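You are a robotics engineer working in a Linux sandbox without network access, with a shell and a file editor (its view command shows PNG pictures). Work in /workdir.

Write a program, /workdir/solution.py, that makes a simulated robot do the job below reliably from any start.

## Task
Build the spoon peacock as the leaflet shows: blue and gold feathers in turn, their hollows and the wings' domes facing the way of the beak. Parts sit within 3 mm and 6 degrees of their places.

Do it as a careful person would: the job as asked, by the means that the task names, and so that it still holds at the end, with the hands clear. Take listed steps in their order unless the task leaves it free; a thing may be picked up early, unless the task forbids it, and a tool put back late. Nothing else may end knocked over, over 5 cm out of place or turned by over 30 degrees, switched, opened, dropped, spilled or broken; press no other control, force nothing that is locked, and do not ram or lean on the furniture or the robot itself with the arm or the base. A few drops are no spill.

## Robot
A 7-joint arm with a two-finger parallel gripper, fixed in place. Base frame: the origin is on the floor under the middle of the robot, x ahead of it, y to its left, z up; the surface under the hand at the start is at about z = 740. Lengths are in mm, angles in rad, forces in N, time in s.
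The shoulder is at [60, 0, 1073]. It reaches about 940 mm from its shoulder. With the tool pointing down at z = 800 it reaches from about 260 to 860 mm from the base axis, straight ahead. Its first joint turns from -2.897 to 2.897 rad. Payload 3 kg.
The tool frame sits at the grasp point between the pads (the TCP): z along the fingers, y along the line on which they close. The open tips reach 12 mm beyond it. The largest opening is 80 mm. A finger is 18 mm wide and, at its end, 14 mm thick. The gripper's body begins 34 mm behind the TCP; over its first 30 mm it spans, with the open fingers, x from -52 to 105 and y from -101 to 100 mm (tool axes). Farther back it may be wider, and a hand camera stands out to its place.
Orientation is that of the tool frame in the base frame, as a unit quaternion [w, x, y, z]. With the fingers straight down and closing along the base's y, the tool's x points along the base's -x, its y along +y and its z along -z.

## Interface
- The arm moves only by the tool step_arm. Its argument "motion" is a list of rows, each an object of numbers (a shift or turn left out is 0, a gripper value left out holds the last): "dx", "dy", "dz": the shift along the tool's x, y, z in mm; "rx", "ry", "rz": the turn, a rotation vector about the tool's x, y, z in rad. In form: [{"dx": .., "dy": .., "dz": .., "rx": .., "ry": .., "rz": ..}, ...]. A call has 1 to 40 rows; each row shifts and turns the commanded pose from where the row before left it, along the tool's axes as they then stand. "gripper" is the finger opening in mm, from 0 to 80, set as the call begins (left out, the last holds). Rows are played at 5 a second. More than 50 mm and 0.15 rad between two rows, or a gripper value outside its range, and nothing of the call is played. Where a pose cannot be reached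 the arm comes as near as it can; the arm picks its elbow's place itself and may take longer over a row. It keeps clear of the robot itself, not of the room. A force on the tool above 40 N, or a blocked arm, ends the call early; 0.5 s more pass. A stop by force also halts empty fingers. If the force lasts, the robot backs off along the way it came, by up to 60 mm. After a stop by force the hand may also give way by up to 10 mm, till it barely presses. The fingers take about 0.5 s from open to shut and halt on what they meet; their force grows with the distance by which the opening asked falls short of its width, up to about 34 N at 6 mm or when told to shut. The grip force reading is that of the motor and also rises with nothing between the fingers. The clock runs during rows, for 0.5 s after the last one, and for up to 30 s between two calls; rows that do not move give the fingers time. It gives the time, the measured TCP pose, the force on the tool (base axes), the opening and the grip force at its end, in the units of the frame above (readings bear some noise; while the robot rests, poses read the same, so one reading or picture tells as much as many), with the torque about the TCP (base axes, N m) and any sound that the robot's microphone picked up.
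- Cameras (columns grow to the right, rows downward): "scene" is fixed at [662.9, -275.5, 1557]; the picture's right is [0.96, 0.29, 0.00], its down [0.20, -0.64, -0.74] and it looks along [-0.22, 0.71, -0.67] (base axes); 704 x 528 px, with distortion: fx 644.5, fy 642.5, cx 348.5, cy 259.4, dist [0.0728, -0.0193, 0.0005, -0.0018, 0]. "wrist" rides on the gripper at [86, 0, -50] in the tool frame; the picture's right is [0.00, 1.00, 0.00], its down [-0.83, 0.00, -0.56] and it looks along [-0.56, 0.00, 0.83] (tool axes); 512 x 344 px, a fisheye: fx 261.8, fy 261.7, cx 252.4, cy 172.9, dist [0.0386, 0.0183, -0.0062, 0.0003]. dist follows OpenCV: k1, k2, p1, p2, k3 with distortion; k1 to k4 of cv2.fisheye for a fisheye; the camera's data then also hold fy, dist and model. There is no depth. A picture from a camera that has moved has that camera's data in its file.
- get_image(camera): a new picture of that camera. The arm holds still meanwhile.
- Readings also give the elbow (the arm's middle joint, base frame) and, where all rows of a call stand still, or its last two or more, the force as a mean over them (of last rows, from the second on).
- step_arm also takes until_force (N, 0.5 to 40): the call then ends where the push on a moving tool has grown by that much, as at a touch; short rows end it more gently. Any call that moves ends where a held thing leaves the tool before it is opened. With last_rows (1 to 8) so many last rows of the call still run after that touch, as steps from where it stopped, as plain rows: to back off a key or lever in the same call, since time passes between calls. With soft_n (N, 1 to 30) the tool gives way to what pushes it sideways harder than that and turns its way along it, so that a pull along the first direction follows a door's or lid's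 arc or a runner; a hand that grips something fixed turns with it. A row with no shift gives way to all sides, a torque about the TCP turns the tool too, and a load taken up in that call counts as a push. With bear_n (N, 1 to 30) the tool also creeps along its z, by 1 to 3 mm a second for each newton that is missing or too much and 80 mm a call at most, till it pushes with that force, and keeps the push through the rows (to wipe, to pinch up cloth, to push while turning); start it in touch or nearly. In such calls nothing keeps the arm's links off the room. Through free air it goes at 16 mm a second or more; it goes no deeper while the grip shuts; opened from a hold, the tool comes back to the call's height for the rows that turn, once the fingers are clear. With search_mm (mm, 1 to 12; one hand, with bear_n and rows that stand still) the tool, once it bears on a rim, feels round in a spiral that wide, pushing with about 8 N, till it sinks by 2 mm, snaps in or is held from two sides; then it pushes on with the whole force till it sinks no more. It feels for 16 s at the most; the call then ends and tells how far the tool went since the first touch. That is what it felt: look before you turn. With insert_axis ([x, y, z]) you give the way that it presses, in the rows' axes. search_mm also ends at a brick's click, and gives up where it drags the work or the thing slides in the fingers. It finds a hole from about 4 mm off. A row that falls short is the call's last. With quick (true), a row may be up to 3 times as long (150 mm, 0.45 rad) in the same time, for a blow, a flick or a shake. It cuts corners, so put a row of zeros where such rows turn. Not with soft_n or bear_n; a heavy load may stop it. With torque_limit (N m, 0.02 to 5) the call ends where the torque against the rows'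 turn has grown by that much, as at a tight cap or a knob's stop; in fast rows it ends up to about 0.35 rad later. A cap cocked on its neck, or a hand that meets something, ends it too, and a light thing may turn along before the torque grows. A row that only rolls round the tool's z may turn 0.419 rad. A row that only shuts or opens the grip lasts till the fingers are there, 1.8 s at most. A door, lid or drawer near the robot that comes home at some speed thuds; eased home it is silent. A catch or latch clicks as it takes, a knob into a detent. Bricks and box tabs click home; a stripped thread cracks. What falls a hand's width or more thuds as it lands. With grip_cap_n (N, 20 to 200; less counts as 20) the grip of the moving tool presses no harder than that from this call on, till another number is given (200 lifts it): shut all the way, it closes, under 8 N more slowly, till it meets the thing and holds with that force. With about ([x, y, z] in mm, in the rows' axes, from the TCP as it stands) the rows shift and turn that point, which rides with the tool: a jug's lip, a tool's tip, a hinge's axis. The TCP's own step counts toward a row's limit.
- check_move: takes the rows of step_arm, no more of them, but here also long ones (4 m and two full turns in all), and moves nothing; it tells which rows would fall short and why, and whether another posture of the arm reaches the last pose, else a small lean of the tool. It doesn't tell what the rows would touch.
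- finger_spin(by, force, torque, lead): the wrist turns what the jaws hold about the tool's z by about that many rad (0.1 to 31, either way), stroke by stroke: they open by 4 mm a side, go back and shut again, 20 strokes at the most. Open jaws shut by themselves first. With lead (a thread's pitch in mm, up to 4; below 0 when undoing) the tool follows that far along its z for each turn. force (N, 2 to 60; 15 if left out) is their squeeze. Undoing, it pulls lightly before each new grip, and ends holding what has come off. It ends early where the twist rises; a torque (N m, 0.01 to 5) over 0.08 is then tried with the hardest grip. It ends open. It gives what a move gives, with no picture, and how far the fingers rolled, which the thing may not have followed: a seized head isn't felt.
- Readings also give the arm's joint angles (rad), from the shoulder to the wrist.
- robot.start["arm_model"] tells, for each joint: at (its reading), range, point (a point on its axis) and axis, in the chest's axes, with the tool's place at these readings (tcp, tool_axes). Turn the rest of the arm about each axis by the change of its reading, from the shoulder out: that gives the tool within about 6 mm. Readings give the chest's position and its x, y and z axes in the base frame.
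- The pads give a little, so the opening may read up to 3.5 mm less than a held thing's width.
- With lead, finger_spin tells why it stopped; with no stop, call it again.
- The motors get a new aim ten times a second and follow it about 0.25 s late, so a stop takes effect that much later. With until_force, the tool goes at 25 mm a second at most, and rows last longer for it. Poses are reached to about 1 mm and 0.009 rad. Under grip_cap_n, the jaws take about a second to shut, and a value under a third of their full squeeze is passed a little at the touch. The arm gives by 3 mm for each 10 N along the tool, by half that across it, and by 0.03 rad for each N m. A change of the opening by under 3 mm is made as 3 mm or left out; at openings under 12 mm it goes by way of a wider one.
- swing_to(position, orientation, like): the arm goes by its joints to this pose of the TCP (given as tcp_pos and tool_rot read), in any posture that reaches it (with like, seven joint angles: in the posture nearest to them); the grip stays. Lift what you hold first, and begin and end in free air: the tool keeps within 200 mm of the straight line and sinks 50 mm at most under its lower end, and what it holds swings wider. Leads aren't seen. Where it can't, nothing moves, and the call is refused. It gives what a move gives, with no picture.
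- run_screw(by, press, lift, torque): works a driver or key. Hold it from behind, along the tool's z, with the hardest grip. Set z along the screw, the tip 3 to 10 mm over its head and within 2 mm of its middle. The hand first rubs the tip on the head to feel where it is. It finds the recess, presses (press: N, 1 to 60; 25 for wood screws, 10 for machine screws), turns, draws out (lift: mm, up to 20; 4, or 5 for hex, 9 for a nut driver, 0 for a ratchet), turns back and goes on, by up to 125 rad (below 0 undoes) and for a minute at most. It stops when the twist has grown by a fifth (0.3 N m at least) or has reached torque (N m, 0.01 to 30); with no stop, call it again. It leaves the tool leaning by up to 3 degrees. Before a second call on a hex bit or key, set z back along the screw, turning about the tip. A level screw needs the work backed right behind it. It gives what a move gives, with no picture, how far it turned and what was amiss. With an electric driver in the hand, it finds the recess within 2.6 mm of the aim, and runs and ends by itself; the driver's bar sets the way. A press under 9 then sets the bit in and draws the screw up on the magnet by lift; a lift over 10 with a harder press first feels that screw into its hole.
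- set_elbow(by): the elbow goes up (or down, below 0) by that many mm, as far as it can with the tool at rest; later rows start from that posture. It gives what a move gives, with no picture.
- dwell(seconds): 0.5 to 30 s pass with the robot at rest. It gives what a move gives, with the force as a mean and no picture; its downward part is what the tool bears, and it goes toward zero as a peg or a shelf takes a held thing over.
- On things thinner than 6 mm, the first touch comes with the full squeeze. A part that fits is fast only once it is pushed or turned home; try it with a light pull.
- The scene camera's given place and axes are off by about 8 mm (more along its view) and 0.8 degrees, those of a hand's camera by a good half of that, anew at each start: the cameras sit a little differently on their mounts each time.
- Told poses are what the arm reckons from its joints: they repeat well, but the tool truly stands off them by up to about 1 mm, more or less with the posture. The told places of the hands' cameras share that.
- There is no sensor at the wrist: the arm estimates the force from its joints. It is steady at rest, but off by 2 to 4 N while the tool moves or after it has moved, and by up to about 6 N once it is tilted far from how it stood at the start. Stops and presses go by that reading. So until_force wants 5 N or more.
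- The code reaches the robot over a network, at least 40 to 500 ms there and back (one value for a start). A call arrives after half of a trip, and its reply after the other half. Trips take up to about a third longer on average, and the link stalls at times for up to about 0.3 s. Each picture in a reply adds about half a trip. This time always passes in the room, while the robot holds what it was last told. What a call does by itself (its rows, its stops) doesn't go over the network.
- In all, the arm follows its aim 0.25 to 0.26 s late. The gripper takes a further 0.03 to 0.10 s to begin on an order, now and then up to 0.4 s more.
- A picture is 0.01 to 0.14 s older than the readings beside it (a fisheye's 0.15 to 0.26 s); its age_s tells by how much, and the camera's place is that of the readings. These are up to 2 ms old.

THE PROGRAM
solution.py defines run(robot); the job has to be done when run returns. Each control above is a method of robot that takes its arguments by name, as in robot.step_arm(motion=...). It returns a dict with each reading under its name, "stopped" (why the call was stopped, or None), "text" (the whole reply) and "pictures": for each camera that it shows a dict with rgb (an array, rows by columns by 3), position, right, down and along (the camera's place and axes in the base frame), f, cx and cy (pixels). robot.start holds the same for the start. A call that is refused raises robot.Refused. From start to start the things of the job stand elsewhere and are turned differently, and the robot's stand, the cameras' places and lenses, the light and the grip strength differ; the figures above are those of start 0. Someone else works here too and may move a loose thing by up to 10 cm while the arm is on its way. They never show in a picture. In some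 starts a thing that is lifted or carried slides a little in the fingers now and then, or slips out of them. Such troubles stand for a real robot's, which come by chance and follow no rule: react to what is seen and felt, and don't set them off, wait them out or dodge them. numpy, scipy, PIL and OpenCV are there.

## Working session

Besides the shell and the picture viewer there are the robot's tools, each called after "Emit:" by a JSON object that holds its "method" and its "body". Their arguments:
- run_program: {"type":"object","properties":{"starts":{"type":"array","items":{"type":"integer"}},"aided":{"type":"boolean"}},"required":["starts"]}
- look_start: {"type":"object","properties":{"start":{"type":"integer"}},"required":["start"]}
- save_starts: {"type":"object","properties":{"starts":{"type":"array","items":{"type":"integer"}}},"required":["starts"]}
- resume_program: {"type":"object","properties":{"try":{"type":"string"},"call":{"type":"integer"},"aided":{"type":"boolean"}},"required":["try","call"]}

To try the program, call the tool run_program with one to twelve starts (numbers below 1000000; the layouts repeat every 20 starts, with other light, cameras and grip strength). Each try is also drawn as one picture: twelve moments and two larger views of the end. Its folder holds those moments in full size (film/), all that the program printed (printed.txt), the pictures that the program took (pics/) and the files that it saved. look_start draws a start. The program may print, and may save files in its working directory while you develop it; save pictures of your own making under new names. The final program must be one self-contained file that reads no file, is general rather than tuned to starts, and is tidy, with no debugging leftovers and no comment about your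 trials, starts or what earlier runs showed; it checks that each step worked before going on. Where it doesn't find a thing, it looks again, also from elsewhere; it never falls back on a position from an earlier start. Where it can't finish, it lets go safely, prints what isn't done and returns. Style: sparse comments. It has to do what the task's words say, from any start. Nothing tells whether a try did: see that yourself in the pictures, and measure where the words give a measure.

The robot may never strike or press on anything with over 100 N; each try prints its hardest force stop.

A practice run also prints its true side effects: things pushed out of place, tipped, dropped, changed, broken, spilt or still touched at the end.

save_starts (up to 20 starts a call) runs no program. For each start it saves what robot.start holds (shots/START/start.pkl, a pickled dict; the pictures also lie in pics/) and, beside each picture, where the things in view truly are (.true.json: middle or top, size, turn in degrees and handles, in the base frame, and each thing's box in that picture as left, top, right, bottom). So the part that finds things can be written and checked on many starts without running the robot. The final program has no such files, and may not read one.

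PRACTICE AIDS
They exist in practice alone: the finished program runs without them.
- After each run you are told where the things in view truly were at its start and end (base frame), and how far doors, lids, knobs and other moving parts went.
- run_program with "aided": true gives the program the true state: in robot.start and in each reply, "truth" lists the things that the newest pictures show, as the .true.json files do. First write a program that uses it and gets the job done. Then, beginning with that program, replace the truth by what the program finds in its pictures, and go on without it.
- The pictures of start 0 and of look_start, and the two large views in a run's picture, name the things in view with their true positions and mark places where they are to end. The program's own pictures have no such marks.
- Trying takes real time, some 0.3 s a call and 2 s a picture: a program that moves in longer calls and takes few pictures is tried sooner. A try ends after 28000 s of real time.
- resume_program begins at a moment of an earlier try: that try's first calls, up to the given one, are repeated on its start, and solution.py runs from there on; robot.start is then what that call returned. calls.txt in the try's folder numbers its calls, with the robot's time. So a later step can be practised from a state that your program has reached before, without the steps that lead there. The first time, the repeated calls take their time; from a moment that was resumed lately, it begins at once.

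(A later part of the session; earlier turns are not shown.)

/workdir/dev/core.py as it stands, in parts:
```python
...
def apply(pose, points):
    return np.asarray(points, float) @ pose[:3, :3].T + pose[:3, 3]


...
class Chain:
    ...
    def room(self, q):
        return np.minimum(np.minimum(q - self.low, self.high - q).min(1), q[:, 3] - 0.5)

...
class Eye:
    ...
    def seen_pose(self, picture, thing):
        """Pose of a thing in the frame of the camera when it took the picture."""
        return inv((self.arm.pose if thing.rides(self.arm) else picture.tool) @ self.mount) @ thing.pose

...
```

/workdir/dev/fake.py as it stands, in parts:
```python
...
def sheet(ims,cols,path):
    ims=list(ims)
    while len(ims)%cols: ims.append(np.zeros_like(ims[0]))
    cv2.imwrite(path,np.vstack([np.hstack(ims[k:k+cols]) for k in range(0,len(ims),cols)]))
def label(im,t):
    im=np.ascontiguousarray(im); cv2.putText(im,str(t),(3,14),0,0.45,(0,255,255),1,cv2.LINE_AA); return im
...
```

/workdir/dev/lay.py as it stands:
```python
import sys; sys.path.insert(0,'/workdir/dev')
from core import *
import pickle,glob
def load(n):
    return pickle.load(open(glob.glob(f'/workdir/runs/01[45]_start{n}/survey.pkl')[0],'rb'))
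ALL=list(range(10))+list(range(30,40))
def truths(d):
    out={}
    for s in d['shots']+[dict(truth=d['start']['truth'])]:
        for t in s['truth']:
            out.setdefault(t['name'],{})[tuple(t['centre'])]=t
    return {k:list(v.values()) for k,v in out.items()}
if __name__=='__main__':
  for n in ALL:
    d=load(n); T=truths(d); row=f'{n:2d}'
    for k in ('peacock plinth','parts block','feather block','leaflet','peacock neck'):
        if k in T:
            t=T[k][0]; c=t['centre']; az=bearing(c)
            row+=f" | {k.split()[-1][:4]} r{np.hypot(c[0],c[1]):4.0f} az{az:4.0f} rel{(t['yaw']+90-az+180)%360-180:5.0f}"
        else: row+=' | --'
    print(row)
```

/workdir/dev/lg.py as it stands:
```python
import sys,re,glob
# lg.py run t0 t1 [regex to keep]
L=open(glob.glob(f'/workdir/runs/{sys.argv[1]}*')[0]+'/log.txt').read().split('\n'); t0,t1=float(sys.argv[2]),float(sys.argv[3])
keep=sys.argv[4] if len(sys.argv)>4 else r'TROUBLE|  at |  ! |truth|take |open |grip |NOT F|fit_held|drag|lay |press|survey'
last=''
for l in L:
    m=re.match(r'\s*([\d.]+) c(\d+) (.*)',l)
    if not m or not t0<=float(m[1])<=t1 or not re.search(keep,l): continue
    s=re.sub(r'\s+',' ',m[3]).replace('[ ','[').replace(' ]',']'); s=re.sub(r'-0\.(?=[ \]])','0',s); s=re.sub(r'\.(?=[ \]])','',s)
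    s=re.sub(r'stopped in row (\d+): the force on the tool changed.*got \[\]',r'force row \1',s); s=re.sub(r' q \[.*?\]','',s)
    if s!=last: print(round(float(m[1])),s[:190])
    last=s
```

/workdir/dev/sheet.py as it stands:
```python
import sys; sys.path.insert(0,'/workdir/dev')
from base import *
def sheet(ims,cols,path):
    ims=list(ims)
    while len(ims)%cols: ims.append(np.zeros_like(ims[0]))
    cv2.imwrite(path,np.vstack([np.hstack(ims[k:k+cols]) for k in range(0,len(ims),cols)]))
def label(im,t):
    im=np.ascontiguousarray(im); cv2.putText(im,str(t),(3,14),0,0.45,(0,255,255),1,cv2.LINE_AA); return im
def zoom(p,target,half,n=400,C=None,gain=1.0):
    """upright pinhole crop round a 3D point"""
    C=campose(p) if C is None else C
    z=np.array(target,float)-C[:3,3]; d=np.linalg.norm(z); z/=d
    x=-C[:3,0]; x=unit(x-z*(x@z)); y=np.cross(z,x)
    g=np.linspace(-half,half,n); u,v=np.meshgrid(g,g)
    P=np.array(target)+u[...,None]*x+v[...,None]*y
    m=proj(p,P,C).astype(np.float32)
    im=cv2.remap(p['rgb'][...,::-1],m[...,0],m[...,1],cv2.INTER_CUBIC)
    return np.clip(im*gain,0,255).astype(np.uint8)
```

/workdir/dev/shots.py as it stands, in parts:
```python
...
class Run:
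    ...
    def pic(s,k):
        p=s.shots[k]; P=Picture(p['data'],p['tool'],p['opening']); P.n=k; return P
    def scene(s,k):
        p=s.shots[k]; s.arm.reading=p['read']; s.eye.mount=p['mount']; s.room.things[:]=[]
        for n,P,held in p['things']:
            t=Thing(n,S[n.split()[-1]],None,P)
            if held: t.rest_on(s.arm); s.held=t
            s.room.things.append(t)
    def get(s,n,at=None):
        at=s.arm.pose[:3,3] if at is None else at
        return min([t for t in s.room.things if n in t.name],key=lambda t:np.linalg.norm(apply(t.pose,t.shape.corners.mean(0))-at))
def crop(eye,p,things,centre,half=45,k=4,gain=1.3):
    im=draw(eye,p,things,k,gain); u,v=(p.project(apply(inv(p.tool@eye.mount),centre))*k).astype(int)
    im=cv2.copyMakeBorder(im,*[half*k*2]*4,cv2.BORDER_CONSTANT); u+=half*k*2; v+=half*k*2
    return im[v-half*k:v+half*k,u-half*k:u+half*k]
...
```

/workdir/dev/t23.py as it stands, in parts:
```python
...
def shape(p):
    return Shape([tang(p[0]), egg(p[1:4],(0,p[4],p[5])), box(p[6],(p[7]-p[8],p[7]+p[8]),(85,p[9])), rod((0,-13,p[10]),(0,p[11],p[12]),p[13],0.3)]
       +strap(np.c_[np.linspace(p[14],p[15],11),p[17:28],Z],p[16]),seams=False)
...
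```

Emit:
{"method": "run_program", "body": {"starts": [112,113,114,115,116,117,118,119,120,121,122,123], "aided": true}}

```text
start 112: the program ran to its end; ended at 931 s after 554 calls; force stops 1, the hardest at 41 N; side effects: none; picture: runs/031_start112/film.png
truly, at the start (base frame, mm): peacock plinth middle [415.0, -124.0, 780.0], turned -59.0 degrees; tail fan middle [528.0, -427.0, 803.0], turned -80.0 degrees; blue feather middle [596.0, 206.0, 812.0], turned -96.0 degrees; gold feather middle [514.0, 189.0, 812.0], turned -96.0 degrees; blue feather middle [591.0, 156.0, 812.0], turned -96.0 degrees; gold feather middle [509.0, 140.0, 812.0], turned -96.0 degrees; blue feather middle [586.0, 106.0, 812.0], turned -96.0 degrees; gold feather middle [504.0, 90.0, 812.0], turned -96.0 degrees; blue feather middle [580.0, 56.0, 812.0], turned -96.0 degrees; leg tube middle [459.0, -413.0, 777.0], turned -80.0 degrees; leg tube middle [468.0, -463.0, 777.0], turned -80.0 degrees; peacock body middle [489.0, -322.0, 795.0], turned -80.0 degrees; wing middle [364.0, -334.0, 785.0], turned -80.0 degrees; wing middle [373.0, -388.0, 785.0], turned -80.0 degrees; peacock neck middle [547.0, -187.0, 747.0], turned 44.0 degrees; crest middle [387.0, -437.0, 769.0], turned -80.0 degrees
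truly, at the end (base frame, mm): peacock plinth middle [477.0, -65.0, 780.0], turned -122.0 degrees; tail fan middle [510.0, -86.0, 821.0], turned -122.0 degrees; blue feather middle [557.0, -15.0, 865.0], turned -122.0 degrees; gold feather middle [545.0, -33.0, 888.0], turned -122.0 degrees; blue feather middle [467.0, -159.0, 865.0], turned -122.0 degrees; gold feather middle [479.0, -140.0, 888.0], turned -122.0 degrees; blue feather middle [532.0, -58.0, 904.0], turned -122.0 degrees; gold feather middle [514.0, -89.0, 910.0], turned -122.0 degrees; blue feather middle [493.0, -116.0, 904.0], turned -122.0 degrees; leg tube middle [458.0, -67.0, 785.0], turned -114.0 degrees; peacock body middle [463.0, -56.0, 837.0], turned -122.0 degrees; wing middle [493.0, -19.0, 880.0], turned -125.0 degrees; wing middle [442.0, -99.0, 880.0], turned -120.0 degrees; peacock neck middle [431.0, -36.0, 904.0], turned -122.0 degrees; crest middle [435.0, -37.0, 969.0], turned -122.0 degrees; parts block middle [451.0, -395.0, 765.0], turned -80.0 degrees
the tube did not go in
The peacock is built.
seated 15 real 1007 pictures 183

start 113: the program ran to its end; ended at 987 s after 572 calls; force stops 0; side effects: none; picture: runs/031_start113/film.png
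truly, at the start (base frame, mm): peacock plinth middle [417.0, 340.0, 780.0], turned -91.0 degrees; tail fan middle [731.0, 221.0, 803.0], turned -49.0 degrees; blue feather middle [342.0, 688.0, 812.0], turned -61.0 degrees; gold feather middle [285.0, 627.0, 812.0], turned -61.0 degrees; blue feather middle [367.0, 644.0, 812.0], turned -61.0 degrees; gold feather middle [309.0, 583.0, 812.0], turned -61.0 degrees; blue feather middle [391.0, 601.0, 812.0], turned -61.0 degrees; gold feather middle [334.0, 540.0, 812.0], turned -61.0 degrees; blue feather middle [416.0, 557.0, 812.0], turned -61.0 degrees; leg tube middle [666.0, 196.0, 777.0], turned -49.0 degrees; leg tube middle [699.0, 159.0, 777.0], turned -49.0 degrees; peacock body middle [643.0, 290.0, 795.0], turned -49.0 degrees; wing middle [543.0, 214.0, 785.0], turned -49.0 degrees; wing middle [579.0, 173.0, 785.0], turned -49.0 degrees; peacock neck middle [482.0, 79.0, 747.0], turned 5.0 degrees; crest middle [616.0, 139.0, 769.0], turned -49.0 degrees
truly, at the end (base frame, mm): peacock plinth middle [398.0, 381.0, 780.0], turned -55.0 degrees; tail fan middle [430.0, 403.0, 821.0], turned -55.0 degrees; blue feather middle [384.0, 474.0, 865.0], turned -55.0 degrees; gold feather middle [396.0, 456.0, 888.0], turned -55.0 degrees; blue feather middle [480.0, 335.0, 865.0], turned -55.0 degrees; gold feather middle [468.0, 353.0, 888.0], turned -55.0 degrees; blue feather middle [412.0, 434.0, 904.0], turned -55.0 degrees; gold feather middle [434.0, 406.0, 910.0], turned -55.0 degrees; blue feather middle [452.0, 376.0, 904.0], turned -55.0 degrees; leg tube middle [392.0, 362.0, 785.0], turned -66.0 degrees; peacock body middle [385.0, 371.0, 837.0], turned -55.0 degrees; wing middle [362.0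, 413.0, 880.0], turned -57.0 degrees; wing middle [416.0, 335.0, 880.0], turned -53.0 degrees; peacock neck middle [354.0, 350.0, 904.0], turned -55.0 degrees; crest middle [356.0, 352.0, 969.0], turned -55.0 degrees
the blue feather seems to have slid in the fingers
The peacock is built.
seated 15 real 998 pictures 189

start 114: the program ran to its end; ended at 1536 s after 857 calls; force stops 0; side effects: none; picture: runs/031_start114/film.png
truly, at the start (base frame, mm): peacock plinth middle [407.0, 440.0, 780.0], turned 133.0 degrees; tail fan middle [730.0, 368.0, 803.0], turned -39.0 degrees; blue feather middle [231.0, 716.0, 812.0], turned -36.0 degrees; gold feather middle [205.0, 637.0, 812.0], turned -36.0 degrees; blue feather middle [272.0, 687.0, 812.0], turned -36.0 degrees; gold feather middle [245.0, 608.0, 812.0], turned -36.0 degrees; blue feather middle [312.0, 658.0, 812.0], turned -36.0 degrees; gold feather middle [285.0, 578.0, 812.0], turned -36.0 degrees; blue feather middle [353.0, 628.0, 812.0], turned -36.0 degrees; leg tube middle [670.0, 333.0, 777.0], turned -39.0 degrees; leg tube middle [709.0, 302.0, 777.0], turned -39.0 degrees; peacock body middle [632.0, 422.0, 795.0], turned -39.0 degrees; wing middle [546.0, 330.0, 785.0], turned -39.0 degrees; wing middle [589.0, 296.0, 785.0], turned -39.0 degrees; peacock neck middle [614.0, 134.0, 747.0], turned 110.0 degrees; crest middle [630.0, 268.0, 769.0], turned -39.0 degrees
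truly, at the end (base frame, mm): peacock plinth middle [321.0, 448.0, 780.0], turned -14.0 degrees; tail fan middle [330.0, 485.0, 821.0], turned -13.0 degrees; blue feather middle [248.0, 506.0, 865.0], turned -13.0 degrees; gold feather middle [269.0, 500.0, 888.0], turned -13.0 degrees; blue feather middle [413.0, 467.0, 865.0], turned -13.0 degrees; gold feather middle [392.0, 473.0, 888.0], turned -13.0 degrees; blue feather middle [296.0, 493.0, 904.0], turned -14.0 degrees; gold feather middle [332.0, 490.0, 910.0], turned -13.0 degrees; blue feather middle [365.0, 481.0, 904.0], turned -14.0 degrees; leg tube middle [305.0, 436.0, 785.0], turned -18.0 degrees; leg tube middle [329.0, 430.0, 785.0], turned 67.0 degrees; peacock body middle [317.0, 432.0, 837.0], turned -14.0 degrees; wing middle [272.0, 451.0, 881.0], turned -16.0 degrees; wing middle [364.0, 426.0, 880.0], turned -12.0 degrees; peacock neck middle [308.0, 395.0, 904.0], turned -14.0 degrees; crest middle [309.0, 399.0, 969.0], turned -14.0 degrees
the plinth is not where it was
the tube slipped out of the fingers
the wing did not go in
the wing slipped out of the fingers
The peacock is built.
seated 15 real 1559 pictures 287

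start 115: the program ran to its end; ended at 962 s after 566 calls; force stops 0; side effects: none; picture: runs/031_start115/film.png
truly, at the start (base frame, mm): peacock plinth middle [507.0, 300.0, 780.0], turned -90.0 degrees; tail fan middle [845.0, 178.0, 803.0], turned -39.0 degrees; blue feather middle [340.0, 553.0, 812.0], turned -75.0 degrees; gold feather middle [269.0, 509.0, 812.0], turned -75.0 degrees; blue feather middle [353.0, 505.0, 812.0], turned -75.0 degrees; gold feather middle [282.0, 461.0, 812.0], turned -75.0 degrees; blue feather middle [365.0, 457.0, 812.0], turned -75.0 degrees; gold feather middle [294.0, 412.0, 812.0], turned -75.0 degrees; blue feather middle [378.0, 408.0, 812.0], turned -75.0 degrees; leg tube middle [785.0, 143.0, 777.0], turned -39.0 degrees; leg tube middle [824.0, 111.0, 777.0], turned -39.0 degrees; peacock body middle [747.0, 231.0, 795.0], turned -39.0 degrees; wing middle [661.0, 140.0, 785.0], turned -39.0 degrees; wing middle [703.0, 106.0, 785.0], turned -39.0 degrees; peacock neck middle [591.0, 306.0, 747.0], turned 6.0 degrees; crest middle [745.0, 78.0, 769.0], turned -39.0 degrees
truly, at the end (base frame, mm): peacock plinth middle [488.0, 319.0, 780.0], turned -81.0 degrees; tail fan middle [526.0, 324.0, 821.0], turned -81.0 degrees; blue feather middle [515.0, 408.0, 867.0], turned -81.0 degrees; gold feather middle [520.0, 386.0, 890.0], turned -81.0 degrees; blue feather middle [541.0, 240.0, 864.0], turned -81.0 degrees; gold feather middle [538.0, 262.0, 887.0], turned -81.0 degrees; blue feather middle [523.0, 358.0, 905.0], turned -81.0 degrees; gold feather middle [531.0, 323.0, 910.0], turned -81.0 degrees; blue feather middle [534.0, 289.0, 903.0], turned -81.0 degrees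; leg tube middle [474.0, 305.0, 785.0], turned -81.0 degrees; peacock body middle [471.0, 316.0, 837.0], turned -81.0 degrees; wing middle [469.0, 364.0, 880.0], turned -83.0 degrees; wing middle [484.0, 270.0, 880.0], turned -79.0 degrees; peacock neck middle [434.0, 311.0, 904.0], turned -81.0 degrees; crest middle [436.0, 311.0, 969.0], turned -81.0 degrees; feather block middle [314.0, 469.0, 750.0], turned -75.0 degrees
The peacock is built.
seated 15 real 1025 pictures 188

start 116: the program ran to its end; ended at 1937 s after 948 calls; force stops 1, the hardest at 40 N; side effects: none; picture: runs/031_start116/film.png
truly, at the start (base frame, mm): peacock plinth middle [582.0, 441.0, 780.0], turned -163.0 degrees; tail fan middle [831.0, 283.0, 803.0], turned -39.0 degrees; blue feather middle [348.0, 727.0, 812.0], turned -23.0 degrees; gold feather middle [339.0, 644.0, 812.0], turned -23.0 degrees; blue feather middle [394.0, 707.0, 812.0], turned -23.0 degrees; gold feather middle [385.0, 624.0, 812.0], turned -23.0 degrees; blue feather middle [440.0, 687.0, 812.0], turned -23.0 degrees; gold feather middle [431.0, 604.0, 812.0], turned -23.0 degrees; blue feather middle [486.0, 668.0, 812.0], turned -23.0 degrees; leg tube middle [771.0, 248.0, 777.0], turned -39.0 degrees; leg tube middle [810.0, 216.0, 777.0], turned -39.0 degrees; peacock body middle [733.0, 336.0, 795.0], turned -39.0 degrees; wing middle [646.0, 245.0, 785.0], turned -39.0 degrees; wing middle [689.0, 210.0, 785.0], turned -39.0 degrees; peacock neck middle [556.0, 226.0, 747.0], turned 40.0 degrees; crest middle [731.0, 182.0, 769.0], turned -39.0 degrees
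truly, at the end (base frame, mm): peacock plinth middle [483.0, 446.0, 780.0], turned -41.0 degrees; tail fan middle [507.0, 475.0, 821.0], turned -41.0 degrees; blue feather middle [445.0, 533.0, 865.0], turned -41.0 degrees; gold feather middle [461.0, 519.0, 888.0], turned -41.0 degrees; blue feather middle [573.0, 422.0, 865.0], turned -41.0 degrees; gold feather middle [556.0, 435.0, 888.0], turned -41.0 degrees; blue feather middle [482.0, 500.0, 904.0], turned -41.0 degrees; gold feather middle [511.0, 479.0, 910.0], turned -41.0 degrees; blue feather middle [535.0, 454.0, 904.0], turned -41.0 degrees; leg tube middle [463.0, 442.0, 785.0], turned -48.0 degrees; leg tube middle [481.0, 427.0, 785.0], turned -38.0 degrees; peacock body middle [472.0, 434.0, 837.0], turned -40.0 degrees; wing middle [658.0, 264.0, 785.0], turned -26.0 degrees; wing middle [400.0, 656.0, 765.0], turned 64.0 degrees; peacock neck middle [556.0, 226.0, 747.0], turned 40.0 degrees; crest middle [755.0, 223.0, 769.0], turned -26.0 degrees
the gold feather seems to have slid in the fingers
the gold feather did not go in
the wing did not go in
the wing seems to have slid in the fingers
the wing slipped out of the fingers
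the wing was not found
Not in place: wing, wing, neck, crest
seated 11 real 1792 pictures 307

start 117: the program ran to its end; ended at 1152 s after 687 calls; force stops 0; side effects: none; picture: runs/031_start117/film.png
truly, at the start (base frame, mm): peacock plinth middle [578.0, 380.0, 780.0], turned 128.0 degrees; tail fan middle [789.0, 152.0, 803.0], turned -53.0 degrees; blue feather middle [330.0, 596.0, 812.0], turned -54.0 degrees; gold feather middle [280.0, 528.0, 812.0], turned -54.0 degrees; blue feather middle [359.0, 556.0, 812.0], turned -54.0 degrees; gold feather middle [310.0, 488.0, 812.0], turned -54.0 degrees; blue feather middle [389.0, 515.0, 812.0], turned -54.0 degrees; gold feather middle [339.0, 448.0, 812.0], turned -54.0 degrees; blue feather middle [419.0, 475.0, 812.0], turned -54.0 degrees; leg tube middle [722.0, 132.0, 777.0], turned -53.0 degrees; leg tube middle [753.0, 93.0, 777.0], turned -53.0 degrees; peacock body middle [706.0, 227.0, 795.0], turned -53.0 degrees; wing middle [601.0, 159.0, 785.0], turned -53.0 degrees; wing middle [634.0, 115.0, 785.0], turned -53.0 degrees; peacock neck middle [785.0, 331.0, 747.0], turned -70.0 degrees; crest middle [668.0, 78.0, 769.0], turned -53.0 degrees
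truly, at the end (base frame, mm): peacock plinth middle [574.0, 381.0, 780.0], turned -34.0 degrees; tail fan middle [595.0, 413.0, 821.0], turned -33.0 degrees; blue feather middle [525.0, 461.0, 865.0], turned -33.0 degrees; gold feather middle [543.0, 450.0, 888.0], turned -33.0 degrees; blue feather middle [667.0, 368.0, 865.0], turned -33.0 degrees; gold feather middle [649.0, 382.0, 888.0], turned -33.0 degrees; blue feather middle [567.0, 435.0, 904.0], turned -33.0 degrees; gold feather middle [598.0, 417.0, 910.0], turned -33.0 degrees; blue feather middle [626.0, 397.0, 904.0], turned -33.0 degrees; leg tube middle [554.0, 375.0, 785.0], turned -32.0 degrees; leg tube middle [575.0, 361.0, 785.0], turned -33.0 degrees; peacock body middle [564.0, 367.0, 837.0], turned -34.0 degrees; wing middle [528.0, 399.0, 881.0], turned -36.0 degrees; wing middle [607.0, 346.0, 880.0], turned -31.0 degrees; peacock neck middle [543.0, 336.0, 904.0], turned -34.0 degrees; crest middle [545.0, 339.0, 969.0], turned -34.0 degrees
the plinth is not where it was
the blue feather seems to have slid in the fingers
The peacock is built.
seated 15 real 1197 pictures 225

start 118: the program ran to its end; ended at 897 s after 562 calls; force stops 0; side effects: none; picture: runs/031_start118/film.png
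truly, at the start (base frame, mm): peacock plinth middle [492.0, 111.0, 780.0], turned -2.0 degrees; tail fan middle [661.0, -192.0, 803.0], turned -87.0 degrees; blue feather middle [474.0, 371.0, 812.0], turned -93.0 degrees; gold feather middle [393.0, 351.0, 812.0], turned -93.0 degrees; blue feather middle [471.0, 322.0, 812.0], turned -93.0 degrees; gold feather middle [390.0, 301.0, 812.0], turned -93.0 degrees; blue feather middle [468.0, 272.0, 812.0], turned -93.0 degrees; gold feather middle [387.0, 251.0, 812.0], turned -93.0 degrees; blue feather middle [465.0, 222.0, 812.0], turned -93.0 degrees; leg tube middle [595.0, -171.0, 777.0], turned -87.0 degrees; leg tube middle [598.0, -221.0, 777.0], turned -87.0 degrees; peacock body middle [635.0, -84.0, 795.0], turned -87.0 degrees; wing middle [509.0, -81.0, 785.0], turned -87.0 degrees; wing middle [512.0, -136.0, 785.0], turned -87.0 degrees; peacock neck middle [398.0, -241.0, 747.0], turned 133.0 degrees; crest middle [520.0, -186.0, 769.0], turned -87.0 degrees
truly, at the end (base frame, mm): peacock plinth middle [593.0, 91.0, 780.0], turned -73.0 degrees; tail fan middle [630.0, 101.0, 821.0], turned -74.0 degrees; blue feather middle [610.0, 183.0, 866.0], turned -74.0 degrees; gold feather middle [616.0, 162.0, 889.0], turned -74.0 degrees; blue feather middle [656.0, 20.0, 864.0], turned -74.0 degrees; gold feather middle [651.0, 41.0, 887.0], turned -74.0 degrees; blue feather middle [623.0, 135.0, 904.0], turned -74.0 degrees; gold feather middle [634.0, 101.0, 910.0], turned -74.0 degrees; blue feather middle [643.0, 68.0, 903.0], turned -74.0 degrees; leg tube middle [574.0, 98.0, 785.0], turned -71.0 degrees; peacock body middle [577.0, 86.0, 837.0], turned -73.0 degrees; wing middle [569.0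, 133.0, 880.0], turned -75.0 degrees; wing middle [596.0, 42.0, 880.0], turned -71.0 degrees; peacock neck middle [541.0, 76.0, 904.0], turned -73.0 degrees; crest middle [543.0, 77.0, 969.0], turned -73.0 degrees; feather block middle [424.0, 299.0, 750.0], turned -93.0 degrees
the wing did not go in
The peacock is built.
seated 15 real 964 pictures 186

start 119: the program ran to its end; ended at 1079 s after 688 calls; force stops 0; side effects: none; picture: runs/031_start119/film.png
truly, at the start (base frame, mm): peacock plinth middle [467.0, 444.0, 780.0], turned 32.0 degrees; tail fan middle [670.0, 266.0, 803.0], turned -48.0 degrees; blue feather middle [261.0, 616.0, 812.0], turned -46.0 degrees; gold feather middle [221.0, 542.0, 812.0], turned -46.0 degrees; blue feather middle [296.0, 580.0, 812.0], turned -46.0 degrees; gold feather middle [256.0, 507.0, 812.0], turned -46.0 degrees; blue feather middle [331.0, 544.0, 812.0], turned -46.0 degrees; gold feather middle [291.0, 471.0, 812.0], turned -46.0 degrees; blue feather middle [366.0, 508.0, 812.0], turned -46.0 degrees; leg tube middle [605.0, 241.0, 777.0], turned -48.0 degrees; leg tube middle [639.0, 204.0, 777.0], turned -48.0 degrees; peacock body middle [581.0, 334.0, 795.0], turned -48.0 degrees; wing middle [482.0, 257.0, 785.0], turned -48.0 degrees; wing middle [519.0, 216.0, 785.0], turned -48.0 degrees; peacock neck middle [369.0, 280.0, 747.0], turned -145.0 degrees; crest middle [556.0, 182.0, 769.0], turned -48.0 degrees
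truly, at the end (base frame, mm): peacock plinth middle [486.0, 450.0, 780.0], turned -53.0 degrees; tail fan middle [517.0, 473.0, 821.0], turned -52.0 degrees; blue feather middle [467.0, 542.0, 865.0], turned -53.0 degrees; gold feather middle [480.0, 525.0, 888.0], turned -53.0 degrees; blue feather middle [570.0, 407.0, 865.0], turned -52.0 degrees; gold feather middle [556.0, 424.0, 888.0], turned -52.0 degrees; blue feather middle [498.0, 503.0, 904.0], turned -53.0 degrees; gold feather middle [519.0, 479.0, 910.0], turned -52.0 degrees; blue feather middle [539.0, 446.0, 904.0], turned -52.0 degrees; leg tube middle [467.0, 450.0, 785.0], turned -52.0 degrees; leg tube middle [481.0, 431.0, 785.0], turned -39.0 degrees; peacock body middle [473.0, 440.0, 837.0], turned -53.0 degrees; wing middle [449.0, 481.0, 880.0], turned -55.0 degrees; wing middle [508.0, 406.0, 881.0], turned -51.0 degrees; peacock neck middle [443.0, 417.0, 904.0], turned -53.0 degrees; crest middle [446.0, 419.0, 969.0], turned -55.0 degrees
the tube slipped out of the fingers
the tube did not go in
The peacock is built.
seated 15 real 1153 pictures 233

start 120: the program ran to its end; ended at 891 s after 538 calls; force stops 0; side effects: none; picture: runs/031_start120/film.png
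truly, at the start (base frame, mm): peacock plinth middle [395.0, 388.0, 780.0], turned -53.0 degrees; tail fan middle [695.0, 269.0, 803.0], turned -45.0 degrees; blue feather middle [201.0, 720.0, 812.0], turned -41.0 degrees; gold feather middle [167.0, 643.0, 812.0], turned -41.0 degrees; blue feather middle [239.0, 687.0, 812.0], turned -41.0 degrees; gold feather middle [205.0, 610.0, 812.0], turned -41.0 degrees; blue feather middle [276.0, 654.0, 812.0], turned -41.0 degrees; gold feather middle [243.0, 577.0, 812.0], turned -41.0 degrees; blue feather middle [314.0, 621.0, 812.0], turned -41.0 degrees; leg tube middle [631.0, 242.0, 777.0], turned -45.0 degrees; leg tube middle [666.0, 206.0, 777.0], turned -45.0 degrees; peacock body middle [604.0, 334.0, 795.0], turned -45.0 degrees; wing middle [507.0, 253.0, 785.0], turned -45.0 degrees; wing middle [546.0, 214.0, 785.0], turned -45.0 degrees; peacock neck middle [812.0, 304.0, 747.0], turned 104.0 degrees; crest middle [584.0, 181.0, 769.0], turned -45.0 degrees
truly, at the end (base frame, mm): peacock plinth middle [375.0, 429.0, 780.0], turned -65.0 degrees; tail fan middle [409.0, 445.0, 821.0], turned -65.0 degrees; blue feather middle [375.0, 523.0, 865.0], turned -66.0 degrees; gold feather middle [384.0, 503.0, 889.0], turned -65.0 degrees; blue feather middle [447.0, 369.0, 865.0], turned -64.0 degrees; gold feather middle [438.0, 389.0, 888.0], turned -65.0 degrees; blue feather middle [396.0, 477.0, 904.0], turned -65.0 degrees; gold feather middle [413.0, 446.0, 910.0], turned -65.0 degrees; blue feather middle [425.0, 414.0, 904.0], turned -65.0 degrees; leg tube middle [365.0, 412.0, 785.0], turned -65.0 degrees; peacock body middle [359.0, 422.0, 837.0], turned -65.0 degrees; wing middle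 [344.0, 468.0, 880.0], turned -67.0 degrees; wing middle [385.0, 381.0, 880.0], turned -63.0 degrees; peacock neck middle [325.0, 406.0, 904.0], turned -65.0 degrees; crest middle [328.0, 407.0, 969.0], turned -65.0 degrees
the tube did not go in
The peacock is built.
seated 15 real 941 pictures 182

start 121: the program ran to its end; ended at 1511 s after 880 calls; force stops 1, the hardest at 40 N; side effects: none; picture: runs/031_start121/film.png
truly, at the start (base frame, mm): peacock plinth middle [571.0, -95.0, 780.0], turned 28.0 degrees; tail fan middle [598.0, -374.0, 803.0], turned -88.0 degrees; blue feather middle [498.0, 217.0, 812.0], turned -60.0 degrees; gold feather middle [441.0, 155.0, 812.0], turned -60.0 degrees; blue feather middle [523.0, 174.0, 812.0], turned -60.0 degrees; gold feather middle [466.0, 112.0, 812.0], turned -60.0 degrees; blue feather middle [548.0, 131.0, 812.0], turned -60.0 degrees; gold feather middle [492.0, 69.0, 812.0], turned -60.0 degrees; blue feather middle [573.0, 87.0, 812.0], turned -60.0 degrees; leg tube middle [533.0, -351.0, 777.0], turned -88.0 degrees; leg tube middle [534.0, -401.0, 777.0], turned -88.0 degrees; peacock body middle [575.0, -264.0, 795.0], turned -88.0 degrees; wing middle [449.0, -258.0, 785.0], turned -88.0 degrees; wing middle [451.0, -313.0, 785.0], turned -88.0 degrees; peacock neck middle [361.0, -124.0, 747.0], turned 123.0 degrees; crest middle [457.0, -363.0, 769.0], turned -88.0 degrees
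truly, at the end (base frame, mm): peacock plinth middle [571.0, -94.0, 780.0], turned -70.0 degrees; tail fan middle [608.0, -81.0, 821.0], turned -71.0 degrees; blue feather middle [582.0, -1.0, 866.0], turned -71.0 degrees; gold feather middle [590.0, -21.0, 889.0], turned -71.0 degrees; blue feather middle [638.0, -161.0, 865.0], turned -71.0 degrees; gold feather middle [631.0, -140.0, 888.0], turned -71.0 degrees; blue feather middle [598.0, -48.0, 904.0], turned -71.0 degrees; gold feather middle [613.0, -80.0, 910.0], turned -71.0 degrees; blue feather middle [622.0, -114.0, 904.0], turned -71.0 degrees; leg tube middle [553.0, -88.0, 785.0], turned -69.0 degrees; leg tube middle [531.0, -401.0, 777.0], turned -80.0 degrees; peacock body middle [575.0, -264.0, 795.0], turned -88.0 degrees; wing middle [449.0, -258.0, 785.0], turned -88.0 degrees; wing middle [451.0, -313.0, 785.0], turned -88.0 degrees; peacock neck middle [361.0, -124.0, 747.0], turned 123.0 degrees; crest middle [458.0, -363.0, 769.0], turned -88.0 degrees
the tube did not go in
Not in place: tube, body, wing, wing, neck, crest
seated 9 real 1623 pictures 303

start 122: the program ran to its end; ended at 1053 s after 651 calls; force stops 0; side effects: none; picture: runs/031_start122/film.png
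truly, at the start (base frame, mm): peacock plinth middle [586.0, 64.0, 780.0], turned -98.0 degrees; tail fan middle [568.0, -289.0, 803.0], turned -104.0 degrees; blue feather middle [661.0, 331.0, 812.0], turned -105.0 degrees; gold feather middle [577.0, 327.0, 812.0], turned -105.0 degrees; blue feather middle [648.0, 283.0, 812.0], turned -105.0 degrees; gold feather middle [564.0, 279.0, 812.0], turned -105.0 degrees; blue feather middle [636.0, 235.0, 812.0], turned -105.0 degrees; gold feather middle [552.0, 231.0, 812.0], turned -105.0 degrees; blue feather middle [623.0, 186.0, 812.0], turned -105.0 degrees; leg tube middle [511.0, -248.0, 777.0], turned -104.0 degrees; leg tube middle [499.0, -297.0, 777.0], turned -104.0 degrees; peacock body middle [576.0, -177.0, 795.0], turned -104.0 degrees; wing middle [457.0, -136.0, 785.0], turned -104.0 degrees; wing middle [443.0, -190.0, 785.0], turned -104.0 degrees; peacock neck middle [353.0, 14.0, 747.0], turned -83.0 degrees; crest middle [435.0, -239.0, 769.0], turned -104.0 degrees
truly, at the end (base frame, mm): peacock plinth middle [587.0, 43.0, 780.0], turned -63.0 degrees; tail fan middle [621.0, 60.0, 821.0], turned -63.0 degrees; blue feather middle [585.0, 137.0, 865.0], turned -63.0 degrees; gold feather middle [596.0, 118.0, 888.0], turned -63.0 degrees; blue feather middle [662.0, -14.0, 865.0], turned -63.0 degrees; gold feather middle [651.0, 5.0, 888.0], turned -63.0 degrees; blue feather middle [608.0, 93.0, 904.0], turned -63.0 degrees; gold feather middle [625.0, 62.0, 910.0], turned -63.0 degrees; blue feather middle [638.0, 30.0, 904.0], turned -63.0 degrees; leg tube middle [567.0, 47.0, 785.0], turned -63.0 degrees; peacock body middle [573.0, 36.0, 837.0], turned -63.0 degrees; wing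 middle [557.0, 81.0, 880.0], turned -64.0 degrees; wing middle [600.0, -4.0, 880.0], turned -63.0 degrees; peacock neck middle [547.0, 21.0, 904.0], turned -63.0 degrees; crest middle [552.0, 22.0, 968.0], turned -63.0 degrees
the tube slipped out of the fingers
the tube did not go in
The peacock is built.
seated 15 real 1133 pictures 222

start 123: the program ran to its end; ended at 1160 s after 600 calls; force stops 0; side effects: none; picture: runs/031_start123/film.png
truly, at the start (base frame, mm): peacock plinth middle [539.0, 323.0, 780.0], turned 156.0 degrees; tail fan middle [776.0, 90.0, 803.0], turned -48.0 degrees; blue feather middle [416.0, 631.0, 812.0], turned -72.0 degrees; gold feather middle [348.0, 582.0, 812.0], turned -72.0 degrees; blue feather middle [431.0, 583.0, 812.0], turned -72.0 degrees; gold feather middle [363.0, 535.0, 812.0], turned -72.0 degrees; blue feather middle [447.0, 535.0, 812.0], turned -72.0 degrees; gold feather middle [378.0, 487.0, 812.0], turned -72.0 degrees; blue feather middle [462.0, 488.0, 812.0], turned -72.0 degrees; leg tube middle [711.0, 64.0, 777.0], turned -48.0 degrees; leg tube middle [744.0, 27.0, 777.0], turned -48.0 degrees; peacock body middle [687.0, 158.0, 795.0], turned -48.0 degrees; wing middle [587.0, 81.0, 785.0], turned -48.0 degrees; wing middle [624.0, 40.0, 785.0], turned -48.0 degrees; peacock neck middle [699.0, 308.0, 747.0], turned 174.0 degrees; crest middle [662.0, 6.0, 769.0], turned -48.0 degrees
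truly, at the end (base frame, mm): peacock plinth middle [541.0, 324.0, 780.0], turned -51.0 degrees; tail fan middle [571.0, 348.0, 821.0], turned -52.0 degrees; blue feather middle [520.0, 416.0, 865.0], turned -52.0 degrees; gold feather middle [534.0, 399.0, 888.0], turned -52.0 degrees; blue feather middle [625.0, 283.0, 865.0], turned -52.0 degrees; gold feather middle [612.0, 300.0, 888.0], turned -52.0 degrees; blue feather middle [551.0, 377.0, 904.0], turned -52.0 degrees; gold feather middle [575.0, 351.0, 910.0], turned -52.0 degrees; blue feather middle [594.0, 322.0, 904.0], turned -52.0 degrees; leg tube middle [520.0, 324.0, 785.0], turned -51.0 degrees; leg tube middle [536.0, 305.0, 785.0], turned -49.0 degrees; peacock body middle [528.0, 314.0, 837.0], turned -51.0 degrees; wing middle [502.0, 355.0, 880.0], turned -53.0 degrees; wing middle [562.0, 280.0, 880.0], turned -49.0 degrees; peacock neck middle [498.0, 290.0, 904.0], turned -51.0 degrees; crest middle [501.0, 293.0, 969.0], turned -51.0 degrees
the blue feather seems to have slid in the fingers
the blue feather did not go in
The peacock is built.
seated 15 real 1163 pictures 199
```

```bash
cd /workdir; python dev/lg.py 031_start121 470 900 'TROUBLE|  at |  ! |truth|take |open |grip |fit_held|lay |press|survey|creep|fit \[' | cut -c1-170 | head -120
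```

```text
470  fit [85] rack 0.86 [0.5 0 0.1 0 0 0] blue feather 0.61 [0 0 0 -0.2 -0.4 -0.5]
473  fit [85, 86] rack 0.88 [-0.2 0.1 0 0 0 0] blue feather 0.66 [0.1 0.1 -0.1 -0.1 -0.3 -0.6]
477  creep [-0.5 0.8 0.4] [0.2 0.2 -0.5]
479  open 6.2 err [0.2 0 -0.4 0 -0.2 0] F [-0.6 -0.9 -0.2]
481  fit [87] rack 0.86 [-0.2 0.3 0.2 0 0 0]
485  fit [88] plinth 0.64 [0 1.6 0.2 0 0 0.2] fan 0.34 [0 0.2 0 -0.2 0 0]
485  fit_held 0.22
487  fit [88, 89] plinth 0.65 [-0.2 -0.1 0.3 0 0 0] fan 0.39 [0 0.2 0 0 0 0]
492  creep [-0.2 0.7 0.2] [0.2 0.6 -0.6] [-0.1 0.3 0.4]
494  fit [90] plinth 0.66 [0.3 -0.3 0 0 0 0.1] fan 0.40 [0 -0.1 0 -0.1 0 0.1]
494  at [-0.2 0.5 13.4 0.2 -0.1 -0.2] F [2.9 0.2 1]
496  fit [91] plinth 0.68 [-0.2 -0.5 0.1 0 0 -0.2] fan 0.41 [0 -0.1 0 0.1 0 -0.2]
496  at [0 0.6 -0.1 0.3 -0.3 0.3] F [1.9 0.7 2.7]
513  [0.1 0.2 0.1 -0.3 -3.8 -0.8] truth [-84.8 41.4 126.2] off [-0.2 0.3 0.4] tilt 57 vs 57.4
513  grip 4 to plinth [-12 -16 28 0 0 0]
513 take tube 
518  fit [94] block 0.75 [0.1 0.6 0 -0.1 0 -0.1] tube 0.57 [-0.1 -0.1 0 0.1 -0.1 0]
522  fit [94, 95] block 0.76 [-0.2 -0.4 0 0 0 0] tube 0.59 [0 0 -0.1 0.2 -0.1 0]
526  creep [1 0.2 -0.3] [0 -0.1 -0.1]
528  open 11.0 err [0 0 -0.1 0 0 0] F [-0.4 -0.8 1.1]
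529  fit [96] block 0.82 [-0.2 0 0.1 0 0 0]
534  fit [97] plinth 0.60 [-0.6 -0.6 -0.3 0 0 -0.1]
534  fit_held 0.4
537  fit [97, 98] plinth 0.59 [-0.1 0.2 -0.3 0.1 0 0.1]
540  creep [0.4 -0.3 0.5] [0.2 -0.2 -0.4]
542  fit [99] plinth 0.56 [-0.3 0.8 0 0 0 0.2]
542  at [0.1 -0.3 47 -0.2 0.2 -0.1] F [0.3 -0.3 0.1]
544  fit [100] plinth 0.53 [0.1 0.2 0.1 0 0 -0.1]
544  at [0.3 -0.5 35.5 -0.1 0.3 -0.1] F [-0.2 -1.2 0.8]
559  [0 0 1.2 0 0 0] truth [-12.2 -15.7 45.5] off [-0.2 0.2 -0.6] tilt 0 vs 0.3
559  grip 4 to plinth [12 -16 28 0 0 0]
559 take tube 
563  fit [103] block 0.77 [-0.6 1.1 -0.3 0 0.1 -0.1] tube 0.61 [0.2 0 -0.2 0.1 0.2 0]
566  fit [103, 104] block 0.76 [-0.2 0.2 -0.1 0 0.1 0] tube 0.66 [0.3 0 -0.1 0.2 0.1 0]
571  creep [-0.3 0.3 -0.2] [0.2 -0.3 -0.4]
572  open 11.3 err [0.2 0 -0.2 0 -0.2 0] F [-0.4 -0.4 2]
574  fit [105] block 0.82 [0.7 -1.5 0.2 0 0 0.1]
579  fit [106] plinth 0.58 [0 0.2 -0.2 0 0 0.1]
579  fit_held 0.45
581  fit [106, 107] plinth 0.57 [-0.1 -0.1 -0.2 0 0.1 0]
585  creep [0.2 0.6 0.4] [-0.3 0.2 0.1]
585  ! force row 5 F [-0.1, -0.2, 2.3] open 11.0
586  fit [108] plinth 0.54 [-0.2 -0.1 -0.1 0 0 -0.1]
586  at [0.5 0.2 52.7 -0.2 0 0.3] F [0.2 -0.1 2.3]
589 TROUBLE Trouble the tube did not go in ['advance', 'insert'] [558.9 -110.8 878.5]
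598  fit_held 1.15
598  truth [-35.7 188.2 226.5] off [1.2 -2 0.4] tilt 19 vs 17.5 open 11.0 vs grip [0.1 0.2 0.2 0.2 -1.7 -0.1]
598  grip 20 to plinth [12 -16 28 0 0 0]
604  fit [112] plinth 0.58 [0.3 -0.1 -0.1 0 0 0.2]
606  fit [112, 113] plinth 0.59 [-0.2 0.1 0 0 0 -0.1]
610  creep [0.7 -0.6 0.5] [0.1 -0.3 0.6]
610  ! force row 5 F [-0.8, -1.5, 0.6] open 11.0
611  fit [114] plinth 0.56 [-0.1 0.3 -0.1 0 0 -0.2]
611  at [-0.1 -0.1 52.6 -0.1 0 0.1] F [1.1 -1.3 0.6]
614 TROUBLE Trouble the tube did not go in ['advance', 'insert'] [559 -111.2 878.6]
623  fit_held 0.66
623  truth [-37.3 187.5 227.5] off [0.8 -2.8 1.5] tilt 19 vs 16.9 open 11.0 vs grip [-0.1 0.2 0.4 0.2 -2.3 -0.1]
623  grip 20 to block [70 5 20 0 0 0]
632  fit [118] block 0.84 [-0.1 0.2 0.1 0 0 0]
634  fit [118, 119] block 0.83 [-0.2 0.1 0 0 0 0]
637  creep [-0.1 0.7 0.7] [0 0.3 -0.1]
637  ! force row 8 F [-0.8, -1.7, 1.9] open 11.0
639  fit [120] block 0.75 [0.1 -0.1 0.1 0 0 0]
639  at [0.4 0.2 -0.9 0.1 0.1 -0.3] F [1.7 -0.8 1.9]
652  [0.6 0 -2.1 0.1 0.2 0] truth [276.8 -141.1 40.1] off [0.5 -2.8 2.1] tilt 0 vs 0.3
652  grip 4 to plinth [12 -16 28 0 0 0]
652 take tube 
654  fit [123] block 0.78 [-1.2 1 -0.3 0 0 -0.1] tube 0.55 [-0.1 -0.1 -0.1 0.2 -0.2 0]
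657  fit [123, 124] block 0.77 [-0.2 0.1 -0.2 0 0 0] tube 0.56 [0 -0.1 -0.2 0.2 0 0]
662  creep [-0.2 -0.2 0] [0.2 -0.3 -0.2]
663  open 11.0 err [0.1 0 -0.3 0 -0.1 0] F [-0.4 -1 0.2]
665  fit [125] block 0.79 [0.6 -1.6 0.1 0 0 0.1]
671  fit [126] plinth 0.59 [0.1 -0.1 0 0 0 0.2]
671  fit_held 1.85
673  fit [126, 127] plinth 0.57 [-0.1 0.2 0 0 0 0]
677  creep [0 0.5 -0.4] [0.2 0.3 0.9] [0 0.1 -0.1]
677  ! force row 7 F [-1.6, -2.6, 1.7] open 11.0
679  fit [128] plinth 0.55 [0.1 -0.4 0.1 0 0 -0.3]
679  at [0.1 0.3 50.6 0 0.1 0.1] F [1.9 -2.4 1.7]
682 TROUBLE Trouble the tube did not go in ['advance', 'insert'] [558.9 -111.7 875.5]
690  fit_held 0.44
690  truth [-37.7 185.7 227.1] off [1.9 -3.5 1.5] tilt 19 vs 19.7 open 11.0 vs grip [-0.3 0.3 -1.7 0.3 0.5 -0.1]
690  grip 20 to plinth [12 -16 28 0 0 0]
696  fit [132] plinth 0.57 [0.1 0.2 -0.1 0 0 0.3]
699  fit [132, 133] plinth 0.58 [-0.1 0.1 -0.2 0 0 0]
702  creep [-0.1 0.1 0.7] [-0.3 0 0]
702  ! force row 5 F [0.4, -0.9, 0.2] open 11.3
704  fit [134] plinth 0.56 [-0.2 0 0 0 0 -0.1]
704  at [0.2 -0.1 52.2 -0.2 0.1 -0.1] F [1 0.1 0.2]
706 TROUBLE Trouble the tube did not go in ['advance', 'insert'] [560.3 -111.2 876]
715  fit_held 0.25
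715  truth [-37.9 186.1 227] off [1.5 -4.6 1.8] tilt 19 vs 19.8 open 11.0 vs grip [-0.3 0.3 -1.7 0.4 0.6 -0.1]
715  grip 20 to block [70 5 20 0 0 0]
723  fit [138] block 0.81 [-0.1 0.2 0.2 0 0 0]
726  fit [138, 139] block 0.81 [-0.1 0 0.1 0 0 0]
731  creep [0.2 0.7 0] [0.4 0.7 0.5] [0.6 -0.1 -0.7] [0 -0.4 -0.1]
733  fit [140] block 0.69 [0 -0.1 0.1 0 0 0]
733  at [-0.2 0 -1.2 0.2 -0.1 0] F [-1.2 -0.1 6.9]
746  [0.2 -0.1 -2.6 0.3 0.1 0] truth [275.5 -141.8 40.7] off [-0.1 -3.6 2.7] tilt 0 vs 0.2
746  grip 4 to plinth [12 -16 28 0 0 0]
746 take tube 
748  fit [143] block 0.78 [-0.9 1.3 -0.2 0 0 -0.2] tube 0.52 [-0.2 -0.1 0 0.1 -0.2 0]
751  fit [143, 144] block 0.75 [-0.2 0.3 -0.1 0 0 0] tube 0.54 [-0.2 -0.1 0 0.1 -0.1 0]
756  creep [0 -0.9 0] [-0.4 0.3 -0.7]
757  open 11.5 err [-0.4 0 -0.8 0 0.2 0] F [-0.5 -0.7 0.9]
759  fit [145] block 0.79 [0.6 -2 0.3 0 0 0.1]
764  fit [146] plinth 0.59 [0.2 -0.1 0.1 0 0 0.1]
764  fit_held 0.78
766  fit [146, 147] plinth 0.59 [-0.1 0 0 0 0 0]
772  creep [-0.4 -0.2 -0.3] [-0.3 -0.4 -0.2] [-0.3 -0.5 -0.2] [0.1 0 0.1]
772  ! force row 7 F [-0.5, -3.3, -0.7] open 11.5
774  fit [148] plinth 0.56 [0.1 -0.1 0 0 0 -0.2]
774  at [0.2 0.3 50.4 0.1 0.1 0.2] F [2.9 -1.6 -0.7]
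777 TROUBLE Trouble the tube did not go in ['advance', 'insert'] [558.8 -110.6 875]
786  fit_held 0.81
786  truth [-38.9 185.4 226.9] off [1.6 -4.8 1.7] tilt 20 vs 20.8 open 11.5 vs grip [-0.8 -0.2 -1.9 -0.7 1.3 0.2]
786  grip 20 to plinth [12 -16 28 0 0 0]
791  fit [152] plinth 0.63 [0 0.3 0 0 0 0.2]
794  fit [152, 153] plinth 0.61 [-0.1 0 0 0 0 0]
798  creep [-0.1 -0.3 -0.1] [-0.1 -0.2 0.6] [0.2 0.1 -0.1]
```

```bash
cd /workdir/dev; grep -n "def draw" -A22 fake.py vis.py | head -60; cat > t70.py <<'E'
from shots import *
import sys
# t70.py RUN name half k1 k2 ...: crops round the named thing with the believed outline (as believed at the NEXT picture if k has '+')
r=Run(sys.argv[1]); name=sys.argv[2]; half=int(sys.argv[3]); ims=[]
for a in sys.argv[4:]:
    k=int(a.rstrip('+')); r.scene(k+a.endswith('+')); r.arm.reading=r.shots[k+a.endswith('+')]['read']; t=r.get(name); p=r.pic(k)
    c=apply(r.eye.seen_pose(p,t),t.shape.corners.mean(0)); c=apply(p.tool@r.eye.mount,c)
    ims.append(label(crop(r.eye,p,r.room.things,c,half,int(200/half),1.3),a))
sheet(ims,4,'../v/a.png')
E
python t70.py 031_start121 tube 50 103 104 105 106 107 108 109 111 121 122 122+ 124
```

```text
fake.py:29:def draw(eye,p,things,k=2,gain=1.):
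fake.py-30-    im=cv2.resize(np.clip(p.rgb[...,::-1]*gain,0,255).astype(np.uint8),None,fx=k,fy=k,interpolation=cv2.INTER_CUBIC)
fake.py-31-    for t in things:
fake.py-32-        s=Sighting(eye,p,t)
fake.py-33-        for u,v in (s.pixels+.5)*k: im[int(v),int(u)]=(0,255,0)
fake.py-34-    return im
fake.py-35-def sheet(ims,cols,path):
fake.py-36-    ims=list(ims)
fake.py-37-    while len(ims)%cols: ims.append(np.zeros_like(ims[0]))
fake.py-38-    cv2.imwrite(path,np.vstack([np.hstack(ims[k:k+cols]) for k in range(0,len(ims),cols)]))
fake.py-39-def label(im,t):
fake.py-40-    im=np.ascontiguousarray(im); cv2.putText(im,str(t),(3,14),0,0.45,(0,255,255),1,cv2.LINE_AA); return im
fake.py-41-def lookat(start):
fake.py-42-    c=start['pictures']['scene']; return c['position']+c['along']*(740-c['position'][2])/c['along'][2]
```

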